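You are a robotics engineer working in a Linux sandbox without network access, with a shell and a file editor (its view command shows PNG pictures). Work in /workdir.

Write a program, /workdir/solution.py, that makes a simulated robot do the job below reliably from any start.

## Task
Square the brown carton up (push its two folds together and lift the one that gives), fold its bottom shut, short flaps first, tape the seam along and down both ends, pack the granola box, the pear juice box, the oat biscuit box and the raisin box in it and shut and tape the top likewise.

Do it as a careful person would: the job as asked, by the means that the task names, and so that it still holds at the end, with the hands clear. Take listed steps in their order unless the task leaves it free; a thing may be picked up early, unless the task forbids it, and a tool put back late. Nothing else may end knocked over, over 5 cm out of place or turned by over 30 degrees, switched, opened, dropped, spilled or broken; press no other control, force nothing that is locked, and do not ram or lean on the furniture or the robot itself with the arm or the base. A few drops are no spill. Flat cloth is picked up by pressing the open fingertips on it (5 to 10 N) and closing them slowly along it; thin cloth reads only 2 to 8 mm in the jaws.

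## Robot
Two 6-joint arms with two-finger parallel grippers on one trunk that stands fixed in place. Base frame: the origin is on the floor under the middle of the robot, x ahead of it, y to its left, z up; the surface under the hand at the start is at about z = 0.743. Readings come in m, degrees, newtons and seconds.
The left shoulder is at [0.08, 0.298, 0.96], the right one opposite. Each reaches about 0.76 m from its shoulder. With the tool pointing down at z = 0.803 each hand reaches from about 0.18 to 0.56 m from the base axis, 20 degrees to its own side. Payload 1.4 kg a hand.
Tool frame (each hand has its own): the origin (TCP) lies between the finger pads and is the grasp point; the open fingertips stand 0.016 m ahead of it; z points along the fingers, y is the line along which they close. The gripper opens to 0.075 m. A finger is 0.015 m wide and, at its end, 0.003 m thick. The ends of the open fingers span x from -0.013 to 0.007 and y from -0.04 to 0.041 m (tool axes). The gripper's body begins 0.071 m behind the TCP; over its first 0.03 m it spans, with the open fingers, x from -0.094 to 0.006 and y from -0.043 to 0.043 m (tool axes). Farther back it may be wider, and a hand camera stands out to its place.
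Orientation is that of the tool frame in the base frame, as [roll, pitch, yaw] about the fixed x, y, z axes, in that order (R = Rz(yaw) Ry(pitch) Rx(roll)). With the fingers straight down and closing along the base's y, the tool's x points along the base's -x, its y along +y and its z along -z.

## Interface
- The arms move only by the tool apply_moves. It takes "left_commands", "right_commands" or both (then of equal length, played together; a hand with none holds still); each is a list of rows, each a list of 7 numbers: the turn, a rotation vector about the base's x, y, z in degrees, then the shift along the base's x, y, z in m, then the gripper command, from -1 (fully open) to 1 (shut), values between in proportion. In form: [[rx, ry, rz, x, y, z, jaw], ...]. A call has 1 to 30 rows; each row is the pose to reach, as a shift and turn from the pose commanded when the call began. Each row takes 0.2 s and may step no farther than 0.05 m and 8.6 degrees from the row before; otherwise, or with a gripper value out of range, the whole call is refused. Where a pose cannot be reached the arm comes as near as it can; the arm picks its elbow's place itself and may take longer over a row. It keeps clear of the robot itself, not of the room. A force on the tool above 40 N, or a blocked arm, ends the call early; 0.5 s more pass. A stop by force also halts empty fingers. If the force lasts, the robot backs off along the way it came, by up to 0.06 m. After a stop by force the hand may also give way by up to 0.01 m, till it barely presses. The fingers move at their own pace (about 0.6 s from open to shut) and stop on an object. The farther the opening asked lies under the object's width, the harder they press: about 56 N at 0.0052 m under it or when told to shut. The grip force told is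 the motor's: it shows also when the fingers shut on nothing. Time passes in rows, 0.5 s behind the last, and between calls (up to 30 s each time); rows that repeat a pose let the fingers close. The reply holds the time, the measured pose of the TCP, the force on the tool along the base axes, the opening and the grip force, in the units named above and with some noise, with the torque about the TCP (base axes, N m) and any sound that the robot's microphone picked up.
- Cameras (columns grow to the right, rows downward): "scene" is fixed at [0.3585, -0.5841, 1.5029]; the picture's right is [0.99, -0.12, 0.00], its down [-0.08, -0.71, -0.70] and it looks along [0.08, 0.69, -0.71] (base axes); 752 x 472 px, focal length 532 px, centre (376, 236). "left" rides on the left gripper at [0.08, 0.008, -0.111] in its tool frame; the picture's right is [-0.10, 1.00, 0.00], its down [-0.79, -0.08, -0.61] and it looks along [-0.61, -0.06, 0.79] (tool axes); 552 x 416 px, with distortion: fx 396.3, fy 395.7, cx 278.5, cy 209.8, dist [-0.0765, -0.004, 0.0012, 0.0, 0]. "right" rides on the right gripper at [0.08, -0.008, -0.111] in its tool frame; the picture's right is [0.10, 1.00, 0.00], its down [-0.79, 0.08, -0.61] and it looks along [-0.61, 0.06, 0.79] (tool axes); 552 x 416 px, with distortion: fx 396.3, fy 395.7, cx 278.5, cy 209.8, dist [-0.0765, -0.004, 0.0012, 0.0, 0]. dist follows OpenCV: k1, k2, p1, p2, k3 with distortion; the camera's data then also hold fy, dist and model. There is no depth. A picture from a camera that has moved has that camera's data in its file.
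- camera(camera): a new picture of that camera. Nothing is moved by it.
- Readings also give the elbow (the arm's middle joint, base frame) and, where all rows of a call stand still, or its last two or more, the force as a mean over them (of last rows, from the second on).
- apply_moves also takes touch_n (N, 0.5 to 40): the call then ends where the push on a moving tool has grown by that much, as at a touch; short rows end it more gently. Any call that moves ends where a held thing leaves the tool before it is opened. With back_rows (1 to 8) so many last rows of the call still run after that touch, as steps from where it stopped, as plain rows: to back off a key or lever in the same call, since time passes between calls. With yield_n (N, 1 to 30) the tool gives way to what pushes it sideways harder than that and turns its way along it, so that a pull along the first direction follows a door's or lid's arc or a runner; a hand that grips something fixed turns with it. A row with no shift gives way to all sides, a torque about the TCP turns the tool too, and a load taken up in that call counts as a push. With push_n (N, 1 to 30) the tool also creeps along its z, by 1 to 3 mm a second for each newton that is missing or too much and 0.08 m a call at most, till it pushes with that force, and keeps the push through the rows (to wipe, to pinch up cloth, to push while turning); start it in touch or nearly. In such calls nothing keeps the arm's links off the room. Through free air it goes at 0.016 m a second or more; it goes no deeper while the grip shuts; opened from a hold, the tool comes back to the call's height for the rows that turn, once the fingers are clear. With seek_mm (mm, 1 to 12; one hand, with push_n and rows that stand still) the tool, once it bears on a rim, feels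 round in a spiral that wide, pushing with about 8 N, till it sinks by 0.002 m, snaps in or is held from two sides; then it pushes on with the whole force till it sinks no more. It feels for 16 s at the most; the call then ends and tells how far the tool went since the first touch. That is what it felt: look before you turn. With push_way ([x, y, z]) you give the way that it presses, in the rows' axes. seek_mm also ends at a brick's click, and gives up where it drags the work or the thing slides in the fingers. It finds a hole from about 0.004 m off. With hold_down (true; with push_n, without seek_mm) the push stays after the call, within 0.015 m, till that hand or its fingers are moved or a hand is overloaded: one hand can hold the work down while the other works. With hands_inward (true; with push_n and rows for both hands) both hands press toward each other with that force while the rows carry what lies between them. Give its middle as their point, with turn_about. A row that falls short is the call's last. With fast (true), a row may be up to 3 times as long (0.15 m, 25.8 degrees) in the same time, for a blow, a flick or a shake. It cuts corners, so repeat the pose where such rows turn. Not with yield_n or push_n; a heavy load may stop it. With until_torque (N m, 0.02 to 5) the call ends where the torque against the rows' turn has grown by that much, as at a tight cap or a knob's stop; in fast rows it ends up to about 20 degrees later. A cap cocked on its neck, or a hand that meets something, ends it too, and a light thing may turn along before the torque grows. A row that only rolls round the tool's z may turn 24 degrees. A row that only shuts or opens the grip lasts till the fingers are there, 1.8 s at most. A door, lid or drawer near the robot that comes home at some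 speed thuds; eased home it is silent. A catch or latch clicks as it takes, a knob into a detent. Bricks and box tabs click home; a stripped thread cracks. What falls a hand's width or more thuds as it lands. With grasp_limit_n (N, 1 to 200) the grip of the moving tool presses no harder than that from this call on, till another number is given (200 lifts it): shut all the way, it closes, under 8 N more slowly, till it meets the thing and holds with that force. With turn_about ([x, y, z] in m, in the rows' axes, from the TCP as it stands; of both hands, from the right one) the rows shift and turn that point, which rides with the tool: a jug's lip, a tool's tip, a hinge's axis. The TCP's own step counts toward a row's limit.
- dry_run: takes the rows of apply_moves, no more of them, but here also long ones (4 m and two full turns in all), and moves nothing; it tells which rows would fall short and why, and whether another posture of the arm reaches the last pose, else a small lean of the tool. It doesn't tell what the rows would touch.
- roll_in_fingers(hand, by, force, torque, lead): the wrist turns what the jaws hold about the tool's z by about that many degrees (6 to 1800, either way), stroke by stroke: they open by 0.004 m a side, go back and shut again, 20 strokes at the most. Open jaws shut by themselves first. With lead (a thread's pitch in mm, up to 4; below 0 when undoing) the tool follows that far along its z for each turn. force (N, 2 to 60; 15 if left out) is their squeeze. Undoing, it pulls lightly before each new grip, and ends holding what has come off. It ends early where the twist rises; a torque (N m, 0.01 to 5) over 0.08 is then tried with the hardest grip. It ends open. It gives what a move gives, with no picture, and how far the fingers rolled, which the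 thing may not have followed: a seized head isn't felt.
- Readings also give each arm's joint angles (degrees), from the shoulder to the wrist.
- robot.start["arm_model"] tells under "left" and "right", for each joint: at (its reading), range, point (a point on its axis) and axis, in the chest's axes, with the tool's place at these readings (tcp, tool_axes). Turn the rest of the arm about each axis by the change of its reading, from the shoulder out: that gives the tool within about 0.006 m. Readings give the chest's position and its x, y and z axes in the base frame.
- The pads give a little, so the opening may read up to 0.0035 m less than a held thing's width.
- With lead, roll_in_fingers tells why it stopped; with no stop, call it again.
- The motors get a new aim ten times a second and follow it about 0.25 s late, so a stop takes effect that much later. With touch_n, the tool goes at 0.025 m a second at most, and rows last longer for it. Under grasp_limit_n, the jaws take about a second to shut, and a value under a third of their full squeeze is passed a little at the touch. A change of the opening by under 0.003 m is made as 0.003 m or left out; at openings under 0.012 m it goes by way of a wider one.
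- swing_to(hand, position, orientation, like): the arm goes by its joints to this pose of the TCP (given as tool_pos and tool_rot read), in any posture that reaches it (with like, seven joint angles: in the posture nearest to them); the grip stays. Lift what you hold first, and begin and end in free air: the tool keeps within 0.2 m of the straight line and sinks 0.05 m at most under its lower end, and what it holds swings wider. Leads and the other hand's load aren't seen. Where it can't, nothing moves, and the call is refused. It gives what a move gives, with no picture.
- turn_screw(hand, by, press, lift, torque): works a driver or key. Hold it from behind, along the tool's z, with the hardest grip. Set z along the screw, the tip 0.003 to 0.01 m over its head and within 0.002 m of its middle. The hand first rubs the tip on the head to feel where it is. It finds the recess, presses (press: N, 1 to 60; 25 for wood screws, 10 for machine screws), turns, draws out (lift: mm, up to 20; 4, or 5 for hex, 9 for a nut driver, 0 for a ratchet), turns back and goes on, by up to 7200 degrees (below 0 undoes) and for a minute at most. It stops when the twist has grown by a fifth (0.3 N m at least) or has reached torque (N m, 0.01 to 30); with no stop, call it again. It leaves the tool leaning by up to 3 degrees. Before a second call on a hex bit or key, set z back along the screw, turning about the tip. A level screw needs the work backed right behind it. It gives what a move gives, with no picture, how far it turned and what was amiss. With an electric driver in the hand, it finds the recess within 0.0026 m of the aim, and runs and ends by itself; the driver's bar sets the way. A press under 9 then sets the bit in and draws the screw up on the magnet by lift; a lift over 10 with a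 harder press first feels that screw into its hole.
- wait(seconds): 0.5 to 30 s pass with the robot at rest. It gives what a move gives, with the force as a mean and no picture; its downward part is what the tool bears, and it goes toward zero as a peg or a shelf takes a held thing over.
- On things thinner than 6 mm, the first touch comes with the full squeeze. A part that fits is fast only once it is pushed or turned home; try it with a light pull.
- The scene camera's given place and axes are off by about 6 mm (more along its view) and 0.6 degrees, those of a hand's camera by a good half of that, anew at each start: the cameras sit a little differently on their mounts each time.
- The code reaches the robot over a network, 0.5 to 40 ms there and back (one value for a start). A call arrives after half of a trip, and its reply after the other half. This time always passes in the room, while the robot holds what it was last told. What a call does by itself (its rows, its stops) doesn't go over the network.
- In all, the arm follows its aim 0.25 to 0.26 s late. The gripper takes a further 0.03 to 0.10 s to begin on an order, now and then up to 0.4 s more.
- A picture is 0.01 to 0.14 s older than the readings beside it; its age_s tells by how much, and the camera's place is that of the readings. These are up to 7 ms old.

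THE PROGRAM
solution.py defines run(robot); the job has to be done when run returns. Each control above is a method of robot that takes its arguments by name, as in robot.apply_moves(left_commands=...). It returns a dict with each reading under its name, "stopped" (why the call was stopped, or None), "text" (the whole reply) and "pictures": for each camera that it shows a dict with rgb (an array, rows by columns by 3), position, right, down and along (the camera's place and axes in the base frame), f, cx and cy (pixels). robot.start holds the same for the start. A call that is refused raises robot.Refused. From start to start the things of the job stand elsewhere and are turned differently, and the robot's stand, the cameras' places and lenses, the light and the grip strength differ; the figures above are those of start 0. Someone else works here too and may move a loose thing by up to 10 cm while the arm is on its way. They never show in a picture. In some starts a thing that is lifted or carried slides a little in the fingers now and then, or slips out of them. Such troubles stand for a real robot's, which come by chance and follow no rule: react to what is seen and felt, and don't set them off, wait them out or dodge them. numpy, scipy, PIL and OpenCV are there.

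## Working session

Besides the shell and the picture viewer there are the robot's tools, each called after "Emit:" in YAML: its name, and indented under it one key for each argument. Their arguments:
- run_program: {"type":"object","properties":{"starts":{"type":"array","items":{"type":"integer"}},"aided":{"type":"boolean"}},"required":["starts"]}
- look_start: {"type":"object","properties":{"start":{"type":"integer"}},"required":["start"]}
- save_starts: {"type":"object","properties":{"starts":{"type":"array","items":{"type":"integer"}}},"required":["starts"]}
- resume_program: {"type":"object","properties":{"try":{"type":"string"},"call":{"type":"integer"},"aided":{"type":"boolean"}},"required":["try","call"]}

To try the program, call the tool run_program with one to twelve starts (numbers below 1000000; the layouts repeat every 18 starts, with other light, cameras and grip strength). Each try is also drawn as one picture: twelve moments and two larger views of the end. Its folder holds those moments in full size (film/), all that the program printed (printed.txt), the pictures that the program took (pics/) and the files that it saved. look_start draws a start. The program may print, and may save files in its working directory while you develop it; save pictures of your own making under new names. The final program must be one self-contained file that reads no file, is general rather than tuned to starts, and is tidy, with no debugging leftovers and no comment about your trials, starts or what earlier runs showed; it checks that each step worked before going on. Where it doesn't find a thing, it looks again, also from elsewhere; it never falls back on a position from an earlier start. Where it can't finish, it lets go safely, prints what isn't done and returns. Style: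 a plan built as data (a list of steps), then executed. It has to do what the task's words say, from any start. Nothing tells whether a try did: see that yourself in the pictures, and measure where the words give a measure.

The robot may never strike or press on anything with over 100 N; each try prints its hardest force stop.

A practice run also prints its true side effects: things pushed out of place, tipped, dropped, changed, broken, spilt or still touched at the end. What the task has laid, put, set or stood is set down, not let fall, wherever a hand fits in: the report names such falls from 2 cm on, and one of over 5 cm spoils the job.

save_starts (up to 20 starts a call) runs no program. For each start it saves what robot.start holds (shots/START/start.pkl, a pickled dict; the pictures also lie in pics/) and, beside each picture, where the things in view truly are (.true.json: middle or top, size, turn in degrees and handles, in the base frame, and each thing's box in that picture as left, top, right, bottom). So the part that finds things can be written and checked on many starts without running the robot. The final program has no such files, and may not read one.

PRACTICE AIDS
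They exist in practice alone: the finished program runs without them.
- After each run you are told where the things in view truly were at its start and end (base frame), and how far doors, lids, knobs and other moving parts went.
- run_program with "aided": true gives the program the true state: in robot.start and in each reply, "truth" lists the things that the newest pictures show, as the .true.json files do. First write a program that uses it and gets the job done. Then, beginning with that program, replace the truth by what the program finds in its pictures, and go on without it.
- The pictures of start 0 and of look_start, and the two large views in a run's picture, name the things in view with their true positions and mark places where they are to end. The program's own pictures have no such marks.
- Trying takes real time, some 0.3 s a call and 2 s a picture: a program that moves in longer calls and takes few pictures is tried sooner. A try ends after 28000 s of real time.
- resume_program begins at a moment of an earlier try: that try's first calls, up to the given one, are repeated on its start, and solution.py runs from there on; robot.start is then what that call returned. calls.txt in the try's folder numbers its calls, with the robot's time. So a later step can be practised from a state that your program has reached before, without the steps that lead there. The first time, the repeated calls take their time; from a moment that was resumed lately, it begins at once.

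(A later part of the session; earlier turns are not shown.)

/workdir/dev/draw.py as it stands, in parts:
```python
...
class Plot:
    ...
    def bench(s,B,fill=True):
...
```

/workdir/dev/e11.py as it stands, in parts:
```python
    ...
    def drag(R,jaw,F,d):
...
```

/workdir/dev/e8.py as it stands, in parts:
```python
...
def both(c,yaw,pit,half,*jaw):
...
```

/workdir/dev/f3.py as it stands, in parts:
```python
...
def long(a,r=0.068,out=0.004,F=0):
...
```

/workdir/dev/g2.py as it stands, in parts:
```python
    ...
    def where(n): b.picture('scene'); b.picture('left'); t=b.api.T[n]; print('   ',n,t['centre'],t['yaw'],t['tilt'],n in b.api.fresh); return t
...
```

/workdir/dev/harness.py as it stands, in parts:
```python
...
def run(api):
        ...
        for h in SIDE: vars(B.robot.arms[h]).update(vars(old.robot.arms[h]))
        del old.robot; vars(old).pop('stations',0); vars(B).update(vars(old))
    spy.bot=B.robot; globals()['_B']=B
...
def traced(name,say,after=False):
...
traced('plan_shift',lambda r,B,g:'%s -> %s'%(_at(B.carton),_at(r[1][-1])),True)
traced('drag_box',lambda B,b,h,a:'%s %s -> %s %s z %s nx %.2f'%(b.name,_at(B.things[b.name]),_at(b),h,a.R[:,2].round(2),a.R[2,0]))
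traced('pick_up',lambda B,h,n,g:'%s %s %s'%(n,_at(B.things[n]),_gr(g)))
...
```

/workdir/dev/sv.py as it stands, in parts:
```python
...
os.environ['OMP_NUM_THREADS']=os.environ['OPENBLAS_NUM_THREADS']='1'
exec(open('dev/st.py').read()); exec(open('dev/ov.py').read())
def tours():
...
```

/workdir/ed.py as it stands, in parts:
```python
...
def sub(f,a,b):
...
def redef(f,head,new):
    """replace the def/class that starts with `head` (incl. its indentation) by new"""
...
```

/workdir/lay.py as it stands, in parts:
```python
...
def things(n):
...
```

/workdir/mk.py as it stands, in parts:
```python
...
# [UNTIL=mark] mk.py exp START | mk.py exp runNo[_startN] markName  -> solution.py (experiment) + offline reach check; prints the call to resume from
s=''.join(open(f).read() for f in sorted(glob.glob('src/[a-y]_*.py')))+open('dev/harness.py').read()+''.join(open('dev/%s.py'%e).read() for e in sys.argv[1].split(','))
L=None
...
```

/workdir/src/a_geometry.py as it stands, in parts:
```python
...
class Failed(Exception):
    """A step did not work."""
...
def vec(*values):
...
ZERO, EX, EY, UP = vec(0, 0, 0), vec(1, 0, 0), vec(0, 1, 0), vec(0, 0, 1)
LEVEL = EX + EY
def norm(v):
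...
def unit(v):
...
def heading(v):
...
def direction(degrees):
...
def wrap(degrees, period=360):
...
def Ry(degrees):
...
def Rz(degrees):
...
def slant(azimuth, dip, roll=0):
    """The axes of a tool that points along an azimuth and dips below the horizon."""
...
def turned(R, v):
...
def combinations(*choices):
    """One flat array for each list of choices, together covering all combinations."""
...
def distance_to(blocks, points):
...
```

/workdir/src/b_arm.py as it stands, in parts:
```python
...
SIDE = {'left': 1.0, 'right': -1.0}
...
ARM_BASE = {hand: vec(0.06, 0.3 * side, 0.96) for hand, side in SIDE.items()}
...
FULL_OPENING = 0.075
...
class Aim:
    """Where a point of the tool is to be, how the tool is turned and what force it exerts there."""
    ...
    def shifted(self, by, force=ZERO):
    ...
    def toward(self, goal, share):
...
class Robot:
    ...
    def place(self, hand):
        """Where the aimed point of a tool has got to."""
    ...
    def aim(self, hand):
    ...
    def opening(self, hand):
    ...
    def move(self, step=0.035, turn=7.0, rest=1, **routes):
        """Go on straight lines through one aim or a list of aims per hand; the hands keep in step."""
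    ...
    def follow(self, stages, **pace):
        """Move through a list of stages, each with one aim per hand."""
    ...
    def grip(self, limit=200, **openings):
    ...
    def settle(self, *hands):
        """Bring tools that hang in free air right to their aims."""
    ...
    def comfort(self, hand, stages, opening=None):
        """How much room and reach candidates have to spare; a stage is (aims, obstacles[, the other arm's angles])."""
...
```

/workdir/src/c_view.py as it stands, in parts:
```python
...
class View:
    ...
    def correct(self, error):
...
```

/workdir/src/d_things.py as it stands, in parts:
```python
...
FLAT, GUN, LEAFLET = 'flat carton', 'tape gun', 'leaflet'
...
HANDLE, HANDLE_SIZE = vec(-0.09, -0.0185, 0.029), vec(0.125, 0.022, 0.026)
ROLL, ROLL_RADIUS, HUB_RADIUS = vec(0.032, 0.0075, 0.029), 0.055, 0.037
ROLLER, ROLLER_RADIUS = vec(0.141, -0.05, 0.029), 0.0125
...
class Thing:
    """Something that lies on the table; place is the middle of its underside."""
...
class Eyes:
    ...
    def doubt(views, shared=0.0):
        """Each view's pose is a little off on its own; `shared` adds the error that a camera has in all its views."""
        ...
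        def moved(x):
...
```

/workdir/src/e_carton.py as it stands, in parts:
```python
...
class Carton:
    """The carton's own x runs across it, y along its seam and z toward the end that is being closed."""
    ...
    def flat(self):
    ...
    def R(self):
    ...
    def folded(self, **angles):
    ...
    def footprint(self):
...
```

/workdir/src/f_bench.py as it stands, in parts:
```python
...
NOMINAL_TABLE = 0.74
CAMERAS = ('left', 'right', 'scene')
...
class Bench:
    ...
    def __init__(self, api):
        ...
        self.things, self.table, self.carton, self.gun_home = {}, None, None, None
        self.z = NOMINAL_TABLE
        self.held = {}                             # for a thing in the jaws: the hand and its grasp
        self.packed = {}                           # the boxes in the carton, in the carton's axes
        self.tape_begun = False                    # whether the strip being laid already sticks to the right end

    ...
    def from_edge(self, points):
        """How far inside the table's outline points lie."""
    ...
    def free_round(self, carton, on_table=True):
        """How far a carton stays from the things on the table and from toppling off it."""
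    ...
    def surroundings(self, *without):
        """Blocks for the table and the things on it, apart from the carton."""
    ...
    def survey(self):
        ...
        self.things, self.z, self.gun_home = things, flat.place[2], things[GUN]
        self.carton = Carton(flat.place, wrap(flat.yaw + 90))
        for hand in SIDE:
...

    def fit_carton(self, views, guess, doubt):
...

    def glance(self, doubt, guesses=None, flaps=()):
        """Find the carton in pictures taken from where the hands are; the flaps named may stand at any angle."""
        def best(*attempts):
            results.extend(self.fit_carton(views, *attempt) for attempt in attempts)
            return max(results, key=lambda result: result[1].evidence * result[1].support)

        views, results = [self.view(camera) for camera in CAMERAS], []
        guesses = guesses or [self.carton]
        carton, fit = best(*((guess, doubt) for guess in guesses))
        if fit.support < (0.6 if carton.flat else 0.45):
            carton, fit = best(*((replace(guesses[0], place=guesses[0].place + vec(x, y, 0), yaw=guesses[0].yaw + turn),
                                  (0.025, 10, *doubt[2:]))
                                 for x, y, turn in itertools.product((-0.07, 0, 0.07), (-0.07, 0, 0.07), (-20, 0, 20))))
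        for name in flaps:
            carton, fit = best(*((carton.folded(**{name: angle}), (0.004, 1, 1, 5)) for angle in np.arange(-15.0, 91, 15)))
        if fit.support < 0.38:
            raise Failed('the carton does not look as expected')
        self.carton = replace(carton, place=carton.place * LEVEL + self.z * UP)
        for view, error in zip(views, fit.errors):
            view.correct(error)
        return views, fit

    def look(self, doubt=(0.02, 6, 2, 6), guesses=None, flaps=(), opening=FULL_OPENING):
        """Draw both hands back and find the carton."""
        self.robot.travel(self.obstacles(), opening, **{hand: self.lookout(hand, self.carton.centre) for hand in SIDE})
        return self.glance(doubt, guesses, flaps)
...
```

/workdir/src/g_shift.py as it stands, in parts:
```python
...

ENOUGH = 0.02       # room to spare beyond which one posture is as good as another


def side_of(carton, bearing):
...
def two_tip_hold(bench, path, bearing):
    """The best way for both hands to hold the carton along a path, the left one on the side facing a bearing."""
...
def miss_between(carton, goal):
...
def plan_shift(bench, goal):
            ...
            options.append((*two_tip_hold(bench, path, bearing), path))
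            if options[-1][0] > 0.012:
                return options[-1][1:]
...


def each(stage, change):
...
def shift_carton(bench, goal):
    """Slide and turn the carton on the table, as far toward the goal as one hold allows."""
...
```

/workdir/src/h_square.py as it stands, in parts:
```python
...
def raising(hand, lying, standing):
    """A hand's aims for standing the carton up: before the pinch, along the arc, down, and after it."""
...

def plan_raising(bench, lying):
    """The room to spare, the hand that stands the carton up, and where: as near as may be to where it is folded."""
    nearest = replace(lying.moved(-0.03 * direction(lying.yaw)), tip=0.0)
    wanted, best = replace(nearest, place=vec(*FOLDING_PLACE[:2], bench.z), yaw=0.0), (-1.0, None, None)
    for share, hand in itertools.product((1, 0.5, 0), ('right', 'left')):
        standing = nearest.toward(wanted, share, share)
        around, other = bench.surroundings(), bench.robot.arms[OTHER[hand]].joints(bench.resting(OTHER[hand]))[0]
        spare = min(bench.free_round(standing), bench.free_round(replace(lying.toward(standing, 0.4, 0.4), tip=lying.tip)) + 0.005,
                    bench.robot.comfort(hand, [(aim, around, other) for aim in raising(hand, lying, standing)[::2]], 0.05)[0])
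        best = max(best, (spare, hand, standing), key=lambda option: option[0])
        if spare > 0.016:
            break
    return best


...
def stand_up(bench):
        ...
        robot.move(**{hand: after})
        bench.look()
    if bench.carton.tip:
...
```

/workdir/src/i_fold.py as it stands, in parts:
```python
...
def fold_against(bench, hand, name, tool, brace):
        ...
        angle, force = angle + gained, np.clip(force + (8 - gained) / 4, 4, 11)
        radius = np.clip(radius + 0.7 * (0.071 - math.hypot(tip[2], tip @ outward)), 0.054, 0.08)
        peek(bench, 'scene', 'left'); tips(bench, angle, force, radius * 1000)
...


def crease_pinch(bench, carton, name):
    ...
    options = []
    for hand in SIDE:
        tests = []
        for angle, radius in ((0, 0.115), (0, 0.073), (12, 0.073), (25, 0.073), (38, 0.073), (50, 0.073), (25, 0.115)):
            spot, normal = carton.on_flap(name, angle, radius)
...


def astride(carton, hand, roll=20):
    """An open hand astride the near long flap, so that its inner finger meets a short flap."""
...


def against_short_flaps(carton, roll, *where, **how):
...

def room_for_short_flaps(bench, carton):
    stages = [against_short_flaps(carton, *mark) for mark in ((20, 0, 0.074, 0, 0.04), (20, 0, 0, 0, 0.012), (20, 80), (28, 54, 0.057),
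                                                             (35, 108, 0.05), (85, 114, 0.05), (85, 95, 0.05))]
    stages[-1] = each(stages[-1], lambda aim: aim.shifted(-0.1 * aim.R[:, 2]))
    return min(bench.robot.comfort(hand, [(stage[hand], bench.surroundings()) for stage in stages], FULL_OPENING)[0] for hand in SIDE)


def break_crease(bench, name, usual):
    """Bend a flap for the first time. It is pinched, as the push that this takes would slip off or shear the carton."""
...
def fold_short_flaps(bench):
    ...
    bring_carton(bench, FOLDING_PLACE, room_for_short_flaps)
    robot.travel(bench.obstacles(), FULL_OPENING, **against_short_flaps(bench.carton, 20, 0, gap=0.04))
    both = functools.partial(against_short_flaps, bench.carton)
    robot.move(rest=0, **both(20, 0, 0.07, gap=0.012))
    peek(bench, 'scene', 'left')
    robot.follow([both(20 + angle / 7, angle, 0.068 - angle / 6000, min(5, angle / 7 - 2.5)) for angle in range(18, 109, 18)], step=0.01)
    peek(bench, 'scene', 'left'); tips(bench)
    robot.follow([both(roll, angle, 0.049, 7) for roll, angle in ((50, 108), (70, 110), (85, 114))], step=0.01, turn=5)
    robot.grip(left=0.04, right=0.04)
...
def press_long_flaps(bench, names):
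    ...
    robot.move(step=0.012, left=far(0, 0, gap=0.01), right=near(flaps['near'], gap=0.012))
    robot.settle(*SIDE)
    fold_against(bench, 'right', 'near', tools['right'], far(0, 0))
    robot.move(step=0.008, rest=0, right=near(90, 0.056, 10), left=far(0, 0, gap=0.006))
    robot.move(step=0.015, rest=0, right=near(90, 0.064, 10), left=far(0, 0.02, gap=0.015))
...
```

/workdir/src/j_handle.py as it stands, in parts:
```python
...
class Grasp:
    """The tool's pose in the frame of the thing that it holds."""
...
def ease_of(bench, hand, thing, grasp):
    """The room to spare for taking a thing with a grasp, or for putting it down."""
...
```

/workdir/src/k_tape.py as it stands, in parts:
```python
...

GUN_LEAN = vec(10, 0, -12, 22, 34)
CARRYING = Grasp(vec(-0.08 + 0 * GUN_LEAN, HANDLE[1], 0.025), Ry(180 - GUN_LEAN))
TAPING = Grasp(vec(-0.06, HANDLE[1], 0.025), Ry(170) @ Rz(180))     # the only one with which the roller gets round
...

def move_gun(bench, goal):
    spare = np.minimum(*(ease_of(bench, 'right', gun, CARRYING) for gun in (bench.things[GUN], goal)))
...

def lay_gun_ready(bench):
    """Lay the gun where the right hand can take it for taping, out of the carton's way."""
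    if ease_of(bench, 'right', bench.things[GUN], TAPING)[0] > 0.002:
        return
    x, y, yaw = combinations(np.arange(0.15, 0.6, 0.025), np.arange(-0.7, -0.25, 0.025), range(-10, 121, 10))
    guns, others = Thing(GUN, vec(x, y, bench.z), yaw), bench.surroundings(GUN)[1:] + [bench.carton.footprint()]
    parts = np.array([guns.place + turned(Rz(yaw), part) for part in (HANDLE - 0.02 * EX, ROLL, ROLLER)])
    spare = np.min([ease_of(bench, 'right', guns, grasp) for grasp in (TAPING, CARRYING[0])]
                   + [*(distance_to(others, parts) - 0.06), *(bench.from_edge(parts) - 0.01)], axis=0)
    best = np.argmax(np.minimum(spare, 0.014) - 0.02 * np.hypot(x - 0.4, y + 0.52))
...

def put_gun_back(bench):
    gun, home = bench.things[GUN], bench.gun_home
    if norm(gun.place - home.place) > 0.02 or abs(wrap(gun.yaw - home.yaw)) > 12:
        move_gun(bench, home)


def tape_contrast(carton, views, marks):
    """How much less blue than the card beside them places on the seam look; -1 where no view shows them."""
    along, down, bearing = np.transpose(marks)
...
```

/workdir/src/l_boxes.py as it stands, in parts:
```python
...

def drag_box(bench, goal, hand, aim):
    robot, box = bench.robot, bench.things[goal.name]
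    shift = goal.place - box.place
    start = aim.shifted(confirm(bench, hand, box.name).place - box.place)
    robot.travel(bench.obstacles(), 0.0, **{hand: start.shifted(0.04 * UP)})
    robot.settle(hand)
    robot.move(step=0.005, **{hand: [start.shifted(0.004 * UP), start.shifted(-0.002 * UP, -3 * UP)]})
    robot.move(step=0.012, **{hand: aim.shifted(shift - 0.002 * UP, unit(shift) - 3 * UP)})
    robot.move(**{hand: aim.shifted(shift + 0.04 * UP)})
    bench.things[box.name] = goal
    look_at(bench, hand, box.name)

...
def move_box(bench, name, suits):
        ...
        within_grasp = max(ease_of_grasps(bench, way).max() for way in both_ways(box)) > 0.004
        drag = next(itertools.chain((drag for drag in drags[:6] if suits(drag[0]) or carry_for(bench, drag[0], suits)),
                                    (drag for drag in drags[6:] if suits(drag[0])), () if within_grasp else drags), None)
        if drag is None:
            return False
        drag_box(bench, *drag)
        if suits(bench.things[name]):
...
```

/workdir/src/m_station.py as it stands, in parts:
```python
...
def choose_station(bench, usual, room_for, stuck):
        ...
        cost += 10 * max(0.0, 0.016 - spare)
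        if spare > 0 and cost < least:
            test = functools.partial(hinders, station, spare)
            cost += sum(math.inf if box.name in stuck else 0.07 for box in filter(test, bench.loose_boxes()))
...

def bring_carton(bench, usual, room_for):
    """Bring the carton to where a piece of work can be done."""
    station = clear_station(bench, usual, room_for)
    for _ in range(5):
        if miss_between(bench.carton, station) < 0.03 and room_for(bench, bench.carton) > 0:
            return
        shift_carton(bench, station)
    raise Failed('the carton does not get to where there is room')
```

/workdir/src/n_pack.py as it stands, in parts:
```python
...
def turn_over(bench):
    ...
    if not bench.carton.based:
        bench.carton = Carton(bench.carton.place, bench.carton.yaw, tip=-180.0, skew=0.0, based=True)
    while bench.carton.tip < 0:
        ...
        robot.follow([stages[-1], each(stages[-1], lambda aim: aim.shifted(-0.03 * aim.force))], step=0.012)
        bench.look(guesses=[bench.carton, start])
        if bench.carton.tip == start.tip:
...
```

```bash
cd /workdir && python3 - <<'E'
exec(open('ed.py').read())
# --- short flaps
redef('i','def astride(','''
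def astride(carton, hand, roll):
    """An open hand astride the near long flap: its inner finger meets a short flap, the outer one, as it rolls, the long."""
    side = SIDE[hand]
    return Aim((roll / 4200 - 0.053) * carton.R[:, 0], carton.R @ slant(-68 * side, 21 + roll / 14, -roll * side),
               point=vec(-0.003, side * (FULL_OPENING / 2 + 0.002), 0.014))
''')
redef('i','def room_for_short_flaps(','''
def room_for_short_flaps(bench, carton):
    marks = [(15, 0, 0.074, 0, 0.04), (15, 0, 0.01, 0, 0.012), (15, 80), (15, 108, 0.05), (85, 114, 0.05), (85, 95, 0.05)]
    stages = [against_short_flaps(carton, *mark) for mark in marks]
    stages[-1] = each(stages[-1], lambda aim: aim.shifted(-0.1 * aim.R[:, 2]))
    return min(bench.robot.comfort(hand, [(stage[hand], bench.surroundings()) for stage in stages], FULL_OPENING)[0]
               for hand in SIDE)
''')
sub('i',"against_short_flaps(bench.carton, 20, 0, gap=0.04)","against_short_flaps(bench.carton, 15, 0, gap=0.04)")
sub('i',"    robot.move(rest=0, **both(20, 0, 0.07, gap=0.012))\n","    robot.settle(*SIDE)\n    robot.move(rest=0, **both(15, 0, 0.07, gap=0.012))\n")
sub('i',"    robot.follow([both(20 + angle / 7, angle, 0.068 - angle / 6000, min(5, angle / 7 - 2.5)) for angle in range(18, 109, 18)], step=0.01)",
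"    robot.follow([both(15, angle, 0.068 - angle / 5000, min(6, angle / 7 - 2.5)) for angle in range(18, 109, 18)], step=0.01)")
sub('i',"((50, 108), (70, 110), (85, 114))","((40, 108), (70, 110), (85, 114))")
# --- long flaps
sub('i',"""        radius = np.clip(radius + 0.7 * (0.071 - math.hypot(tip[2], tip @ outward)), 0.054, 0.08)""",
"""        wanted = np.interp(angle, (32, 52), (0.071, 0.06))
        radius = np.clip(radius + 0.7 * (wanted - math.hypot(tip[2], tip @ outward)), 0.046, 0.08)""")
sub('i',"near(90, 0.056, 10)","near(90, 0.049, 10)")
# --- shifting
sub('g',"""            if options[-1][0] > 0.012:""","""            if options[-1][0] > HOLDABLE:""")
sub('g',"as good as another\n","as good as another\nHOLDABLE = 0.005    # the least room with which the fingertips hold the carton well\n")
sub('m',"""        if spare > 0 and cost < least:
""","""        if spare > 0 and cost < least and (station is carton or two_tip_hold(bare, [station], 90)[0] > HOLDABLE):
""")
redef('m','def bring_carton(','''
def bring_carton(bench, usual, room_for):
    """Bring the carton to where a piece of work can be done."""
    station = clear_station(bench, usual, room_for)
    for shifts in itertools.count():
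        near = miss_between(bench.carton, station) < 0.03
        if room_for(bench, bench.carton) > (0.0 if near or shifts > 3 else 0.012) and (near or shifts):
            return
        if shifts > 4:
            raise Failed('the carton does not get to where there is room')
        shift_carton(bench, station)
''')
# --- standing up
redef('h','def plan_raising(','''
def plan_raising(bench, lying):
    """The room to spare, the hand that stands the carton up, and where: as near as may be to where it is folded."""
    nearest, best = replace(lying.moved(-0.03 * direction(lying.yaw)), tip=0.0), (-1.0, None, None)
    for share, (hand, x, y) in itertools.product((1, 0.5, 0), (('right', 0.41, -0.07), ('left', 0.38, 0.01))):
        standing = nearest.toward(replace(nearest, place=vec(x, y, bench.z), yaw=0.0), share, share)
        stages = [(aim, bench.surroundings()) for aim in raising(hand, lying, standing)[::2]]
        spare = min(bench.free_round(standing), bench.free_round(replace(lying.toward(standing, 0.4, 0.4), tip=lying.tip)) + 0.005,
                    bench.robot.comfort(hand, stages, 0.05)[0])
        best = max(best, (spare, hand, standing), key=lambda option: option[0])
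        if spare > 0.016:
            break
    return best
''')
# --- looking
sub('f',"        self.z = NOMINAL_TABLE\n","        self.z = NOMINAL_TABLE\n        self.last_seen = None                      # the carton as the latest pictures showed it\n")
sub('f',"        self.carton = Carton(flat.place, wrap(flat.yaw + 90))","        self.carton = self.last_seen = Carton(flat.place, wrap(flat.yaw + 90))")
redef('f','    def glance(','''
    def glance(self, doubt, guesses=None, flaps=()):
        """Find the carton in pictures taken from where the hands are; the flaps named may stand at any angle."""
        def best(attempts, credit=1.0):
            for attempt in attempts:
                carton, fit = self.fit_carton(views, *attempt)
                results.append((credit * fit.evidence * fit.support, carton, fit))
            return max(results, key=lambda result: result[0])[1:]

        views, results = [self.view(camera) for camera in CAMERAS], []
        guesses = (guesses or [self.carton]) + [self.last_seen] * (self.last_seen.tip != self.carton.tip)
        carton, fit = best((guess, doubt) for guess in guesses)
        for guess in {guess.tip: guess for guess in guesses[::-1]}.values():
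            if fit.support < (0.62 if carton.flat else 0.5):
                carton, fit = best((replace(guess, place=guess.place + vec(x, y, 0), yaw=guess.yaw + turn), (0.025, 10, *doubt[2:]))
                                   for x, y, turn in itertools.product((-0.07, 0, 0.07), (-0.07, 0, 0.07), (-20, 0, 20)))
        for name in flaps:
            carton, fit = best([(carton.folded(**{name: angle}), (0.004, 1, 1, 5)) for angle in np.arange(-15.0, 91, 15)], 0.96)
        if fit.support < 0.38:
            raise Failed('the carton does not look as expected')
        self.carton = self.last_seen = replace(carton, place=carton.place * LEVEL + self.z * UP)
        for view, error in zip(views, fit.errors):
            view.correct(error)
        return views, fit
''')
sub('n',"        bench.carton = Carton(bench.carton.place, bench.carton.yaw, tip=-180.0, skew=0.0, based=True)","        bench.carton = bench.last_seen = Carton(bench.carton.place, bench.carton.yaw, tip=-180.0, skew=0.0, based=True)")
sub('n',"bench.look(guesses=[bench.carton, start])","bench.look()")
sub('y',"""    for hand in SIDE:
        back_off(bench, hand)
""","""    for hand, arm in bench.robot.arms.items():
        if not arm.weight and 0.001 < bench.robot.opening(hand) < 0.045:
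            bench.robot.grip(**{hand: bench.robot.opening(hand) + 0.03})
        back_off(bench, hand)
""")
# --- the gun
sub('l',"""def drag_box(bench, goal, hand, aim):
    robot, box = bench.robot, bench.things[goal.name]
    shift = goal.place - box.place
    start = aim.shifted(confirm(bench, hand, box.name).place - box.place)""","""def drag(bench, goal, hand, aim, press=3):
    \"\"\"Slide a thing to a goal with shut fingertips that press on its top at an aim.\"\"\"
    robot, thing = bench.robot, bench.things[goal.name]
    shift = goal.place - thing.place
    start = aim.shifted(confirm(bench, hand, thing.name).place - thing.place)""")
sub('l',"start.shifted(-0.002 * UP, -3 * UP)","start.shifted(-0.002 * UP, -press * UP)")
sub('l',"unit(shift) - 3 * UP)","press * (unit(shift) / 3 - UP))")
sub('l',"""    bench.things[box.name] = goal
    look_at(bench, hand, box.name)""","""    bench.things[thing.name] = goal
    look_at(bench, hand, thing.name)""")
sub('l',"""        drag = next(itertools.chain((drag for drag in drags[:6] if suits(drag[0]) or carry_for(bench, drag[0], suits)),
                                    (drag for drag in drags[6:] if suits(drag[0])), () if within_grasp else drags), None)
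        if drag is None:
            return False
        drag_box(bench, *drag)""","""        chosen = next(itertools.chain((way for way in drags[:6] if suits(way[0]) or carry_for(bench, way[0], suits)),
                                      (way for way in drags[6:] if suits(way[0])), () if within_grasp else drags), None)
        if chosen is None:
            return False
        drag(bench, *chosen)""")
sub('dev/harness.py',"traced('drag_box',lambda B,b,h,a:","traced('drag',lambda B,b,h,a,*r:")
sub('dev/harness.py',"        del old.robot;","        vars(old).setdefault('last_seen',old.carton); del old.robot;")
sub('dev/st.py',"    del old.robot;","    vars(old).setdefault('last_seen',old.carton); del old.robot;")
sub('k',"""GUN_LEAN = vec(10, 0, -12, 22, 34)
CARRYING = Grasp(vec(-0.08 + 0 * GUN_LEAN, HANDLE[1], 0.025), Ry(180 - GUN_LEAN))""",
"""GUN_LEAN, GUN_ROLL = vec(10, 0, -12, 22, 34, 10, -10, -25), vec(0, 0, 0, 0, 0, 180, 180, 180)
CARRYING = Grasp(vec(np.where(GUN_ROLL, -0.065, -0.08), HANDLE[1], 0.025), Ry(180 - GUN_LEAN) @ Rz(GUN_ROLL))""")
redef('k','def move_gun(','''
def room_round_gun(bench, guns):
    """How far the gun would stay from all other things and from the table's edge at each of many poses."""
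    parts = np.array([guns.place + turned(Rz(guns.yaw), part) for part in (HANDLE - 0.02 * EX, ROLL, ROLLER)])
    others = bench.surroundings(GUN)[1:] + [bench.carton.footprint()]
    return np.minimum(distance_to(others, parts) - 0.06, bench.from_edge(parts) - 0.01).min(axis=0)


def draw_gun_near(bench):
    """Slide the gun, with fingertips on its roll, to where its handle is easier to reach."""
    gun = bench.things[GUN]
    guns, top = replace(gun, place=gun.place + 0.07 * direction(np.arange(0, 360, 15))), gun.at(ROLL + 0.027 * UP)
    ease = np.max([ease_of(bench, 'right', guns, grasp) for grasp in CARRYING], axis=0)
    goal = replace(gun, place=guns.place[np.argmax(np.minimum(ease, room_round_gun(bench, guns) + 0.03))])
    drag(bench, goal, 'right', Aim(top, slant(heading(top - ARM_BASE['right']), 50, 85)), 8)


def move_gun(bench, guns, merit):
    """Carry the gun to the best of many poses, among those that one grasp can bring it to."""
    for _ in range(3):
        if ease_of(bench, 'right', bench.things[GUN], CARRYING).max() < 0.004:
            draw_gun_near(bench)
    spare = np.array([np.minimum(now, ease_of(bench, 'right', guns, grasp) if now > 0 else 0 * merit)
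                      for now, grasp in zip(ease_of(bench, 'right', bench.things[GUN], CARRYING), CARRYING)])
    score = np.where(spare > 0.003, merit + np.minimum(spare, 0.014) - np.abs(GUN_LEAN - 10)[:, None] / 20000, -np.inf)
    grasp, best = np.unravel_index(np.argmax(score), score.shape)
    if score.max() == -np.inf:
        raise Failed('there is no place for the tape gun')
    pick_up(bench, 'right', GUN, CARRYING[grasp])
    put_down(bench, 'right', CARRYING[grasp], Thing(GUN, guns.place[best], guns.yaw[best]))
''')
redef('k','def lay_gun_ready(','''
def lay_gun_ready(bench):
    """Lay the gun where the right hand can take it for taping, out of the carton's way."""
    if ease_of(bench, 'right', bench.things[GUN], TAPING)[0] < 0.002:
        x, y, yaw = combinations(np.arange(0.15, 0.6, 0.025), np.arange(-0.7, -0.25, 0.025), range(-10, 141, 10))
        guns = Thing(GUN, vec(x, y, bench.z), yaw)
        spare = np.minimum(ease_of(bench, 'right', guns, TAPING), room_round_gun(bench, guns))
        move_gun(bench, guns, np.where(spare > 0.003, np.minimum(spare, 0.014) - 0.02 * np.hypot(x - 0.4, y + 0.52), -np.inf))
''')
redef('k','def put_gun_back(','''
def put_gun_back(bench):
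    """Lay the gun where it was found, or as near to that as the arm reaches."""
    gun, home = bench.things[GUN], bench.gun_home
    if norm(gun.place - home.place) > 0.02 or abs(wrap(gun.yaw - home.yaw)) > 12:
        x, y, turn = combinations(np.arange(-10, 11) / 100, np.arange(-10, 11) / 100, range(-20, 21, 10))
        move_gun(bench, Thing(GUN, home.place + vec(x, y, 0), home.yaw + turn), -2 * np.hypot(x, y) - np.abs(turn) / 500)
''')
sub('k',"home.yaw + turn)","wrap(home.yaw + turn))")
E
cat dev/all.py; cat dev/sv.py | head -30; cat dev/fake.py
```

```text
# python3 dev/all.py [variants] : whole plan on the Fake
import sys,os,io,contextlib,re,multiprocessing as mp
os.environ['V']='100000'; os.environ['OMP_NUM_THREADS']=os.environ['OPENBLAS_NUM_THREADS']='1'
exec(open('dev/st.py').read())
def one(n):
    f=io.StringIO()
    with contextlib.redirect_stdout(f): S.run(Fake(n))
    o=f.getvalue(); open('/tmp/fake%d.txt'%n,'w').write(o); L=o.split('\n')
    bad=[l[:110] for l in L if l and not l.startswith((' ','==','{'))]
    return '%3d %s shifts %d picks %d drags %d | %s'%(n,L[-3][8:],o.count('> plan_shift'),o.count('> pick_up'),o.count('> drag'),' ; '.join(dict.fromkeys(bad)))
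with mp.Pool(2) as p:
    for r in p.imap(one,list(map(int,sys.argv[1:])) or VAR): print(r,flush=True)
# python3 dev/sv.py [run_start ...] : offline survey on saved tours -> errors, v/a.png, dev/tours.pkl
import sys,os,io,contextlib,multiprocessing as mp
os.environ['OMP_NUM_THREADS']=os.environ['OPENBLAS_NUM_THREADS']='1'
exec(open('dev/st.py').read()); exec(open('dev/ov.py').read())
def tours():
    o={}
    for d in sorted(glob.glob('runs/*')):
        if os.path.exists(d+'/pics.pkl') and os.path.exists(d+'/out.txt') and ('mark survey' in open(d+'/out.txt').read() or 'look the table over' in open(d+'/out.txt').read()) and d[5:8]>='047': o[int(d.split('start')[1])]=d
    return list(o.values())
def tour_of(d):
    V=[];T={}
    for i in range(14):
        p,j,f=pic_of(d,i); V.append(View(p[0],j,p[3]['op'],p[3]['balls'])); T.update(p[2])
    return V,T
def one(d):
    V,T=tour_of(d); th,tab=Eyes().survey(V,.74); o=[]
    for n in (*BOXES,GUN,LEAFLET):
        x=T.get({GUN:'red tape gun'}.get(n,n)); t=th.get(n)
        o.append(n[:4]+(' MISSING' if not t else ' ?' if not x else ' %.0f,%.0f,%.0f'%(*(t.place-vec(*x['centre']))[:2]*1000,wrap(t.yaw-x['yaw'],180 if 'box' in n else 360))))
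    f=th.get(FLAT)
    if f:
        c=Carton(f.place,wrap(f.yaw+90)); k=truth_of(T,c); o.append('flat %s %.0f'%(((c.centre-k['p'])*1000).round(),wrap(f.yaw-T['brown carton']['yaw'])))
    return d,' | '.join(o),th,tab
if __name__=='__main__' and 'LIB' not in globals():
    D=['runs/'+a.replace('_','_start') for a in sys.argv[1:]] or tours(); P=Plot(len(D),6,190); M=pickle.load(open('dev/maps.pkl','rb'))
    with mp.Pool(2) as p:
        for i,(d,s,th,tab) in enumerate(p.imap(one,D)):
            print(d[5:],s,'table',tab.size[:2],'%.0f'%heading(tab.R[:,0]),flush=True); n=int(d.split('start')[1])
            if n in M and len(th)>=6: M[n]=({k:(t.place,t.yaw) for k,t in th.items()},vars(tab),None)
            B=type('B',(),dict(table=tab,things={k:v for k,v in th.items() if k!=FLAT})); P.cell(i,d[5:]); P.bench(B)
class Fake:
    Refused=KeyError
    def __init__(s,n,L=None):
        s.n=n; s.L=L; s.d=pickle.load(open(f'shots/{n if n<108 else n%18}/start.pkl','rb')); s.d['text']='time_s\nheard: rip'
        if L: s.d=dict(pickle.loads(L[2])[0]['robot']['reply'],pictures=s.d['pictures'],text='time_s\nheard: rip')
        s.start=dict(s.d)
    def prepare(s,B):
        s.B=B
        def survey():
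            th,tab,_=pickle.load(open('dev/maps.pkl','rb'))[s.n]; B.table=S.Block(**tab); B.things={k:S.Thing(k,*v) for k,v in th.items()}
            f=B.things.pop(S.FLAT); B.z=f.place[2]; B.carton=S.Carton(f.place,S.wrap(f.yaw+90)); B.gun_home=B.things.get(S.GUN); B.look()
        B.survey=survey; S.check_tape=lambda b: b.look(); S.Roller.sight=lambda r: r.bench.robot.move(right=r.at(*S.IN_SIGHT))
        B.spot=lambda *a: True; B.view=lambda *a: None
    def apply_moves(s,**k):
        for h in S.SIDE:
            if h+'_commands' in k:
                a=s.B.robot.arms[h]; p,R=S.forward(h,a.q); s.d[h+'_tool_pos']=p; s.d[h+'_tool_rot']=S.Rotation.from_matrix(R).as_euler('xyz',degrees=True)
                w=[0.0217 if n==S.GUN else S.SIZE[n][1]-0.003 for n,t in s.B.things.items() if t.blocks()[0].distance(p)<0.005]
                s.d[h+'_opening']=a.opening or (s.d[h+'_opening'] if a.weight else w[0] if w else 0.0027); n=len(k[h+'_commands'])
        s.d['time_s']=round(s.d['time_s']+0.2*n+0.5,1)
        return dict(s.d)
    def camera(s,**k): return dict(s.d)
    wait=swing_to=camera
```

```bash
cd /workdir
sed -i 's/B.carton=S.Carton(f.place/B.carton=B.last_seen=S.Carton(f.place/' dev/fake.py; NOFAKE=1 python3 mk.py p 4; python3 dev/sv.py 086_8 086_16 086_12 086_6 086_9 | cut -c1-150; timeout 560 python3 dev/all.py 2>&1 | cut -c1-170
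```

```text
086_start8 gran 0,0,-0 | pear 1,1,-0 | oat  1,1,1 | rais 1,0,2 | tape 4,3,1 | leaf ? | flat [-1. -0. -5.] -0 table [0.69 1.2 ] -6
086_start16 gran -2,8,0 | pear -1,8,0 | oat  -2,9,-1 | rais -3,9,1 | tape ? | leaf ? | flat [-4.  7. -4.] 0 table [0.7  1.19] -9
086_start12 gran -4,1,0 | pear -4,6,-0 | oat  -3,5,-1 | rais -2,2,1 | tape ? | leaf ? | flat [-3.  0. -5.] 1 table [0.68 1.21] 8
086_start6 gran -1,6,0 | pear -2,5,0 | oat  -1,8,-0 | rais -2,6,0 | tape 4,5,0 | leaf ? | flat [-3.  4. -6.] 0 table [0.69 1.21] 7
086_start9 gran -3,-7,1 | pear -4,-6,-0 | oat  -4,-5,0 | rais -4,-6,-0 | tape 5,1,-1 | leaf ? | flat [-2. -6. -2.] 0 table [0.62 1.17] 8
/workdir/solution.py:1900: RuntimeWarning: invalid value encountered in multiply
  spare = np.array([np.minimum(now, ease_of(bench, 'right', guns, grasp) if now > 0 else 0 * merit)
/workdir/solution.py:1900: RuntimeWarning: invalid value encountered in multiply
  spare = np.array([np.minimum(now, ease_of(bench, 'right', guns, grasp) if now > 0 else 0 * merit)
  0 end 884.4 cpu 18 shifts 6 picks 9 drags 0 | 
  1 end 929.8 cpu 24 shifts 6 picks 11 drags 1 | 
 19 end 1141.1 cpu 51 shifts 4 picks 7 drags 33 | pack a box: no box can be grasped ; GAVE UP (Failed) at pack4
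  2 end 943.1 cpu 23 shifts 6 picks 11 drags 1 | 
  3 end 961.6 cpu 32 shifts 6 picks 10 drags 3 | 
 21 end 337.3 cpu 13 shifts 1 picks 3 drags 0 | tape the bottom: 'tape gun' ; GAVE UP (Failed) at tape
  4 end 965.4 cpu 46 shifts 7 picks 11 drags 2 | 
 58 end 920.9 cpu 21 shifts 6 picks 11 drags 0 | 
  5 end 896.1 cpu 21 shifts 6 picks 9 drags 1 | 
 23 end 1134.8 cpu 61 shifts 3 picks 8 drags 32 | pack a box: no box can be grasped ; GAVE UP (Failed) at pack4
  6 end 927.0 cpu 23 shifts 7 picks 10 drags 0 | 
  7 end 244.4 cpu 29 shifts 3 picks 0 drags 0 | fold the long bottom flaps: there is no place on the table for this work ; GAVE UP (Failed) at longs
 25 end 910.5 cpu 24 shifts 6 picks 10 drags 2 | 
  8 end 915.5 cpu 22 shifts 6 picks 10 drags 1 | 
  9 end 966.1 cpu 21 shifts 7 picks 11 drags 1 | 
 10 end 851.4 cpu 25 shifts 6 picks 7 drags 0 | 
 11 end 61.7 cpu 4 shifts 0 picks 0 drags 0 | square the carton up: there is no place on the table for this work ; GAVE UP (Failed) at square
 29 end 306.1 cpu 9 shifts 1 picks 2 drags 0 | tape the bottom: 'tape gun' ; GAVE UP (Failed) at tape
 12 end 899.7 cpu 20 shifts 6 picks 10 drags 0 | 
 13 end 879.1 cpu 21 shifts 7 picks 8 drags 0 | 
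 14 end 875.9 cpu 20 shifts 5 picks 9 drags 1 | 
 15 end 957.1 cpu 34 shifts 6 picks 12 drags 1 | 
 16 end 951.7 cpu 24 shifts 5 picks 12 drags 1 | 
106 end 303.1 cpu 9 shifts 1 picks 2 drags 0 | tape the bottom: 'tape gun' ; GAVE UP (Failed) at tape
 17 end 866.8 cpu 23 shifts 6 picks 8 drags 0 | 
 89 end 62.7 cpu 3 shifts 0 picks 0 drags 0 | square the carton up: there is no place on the table for this work ; GAVE UP (Failed) at square
```

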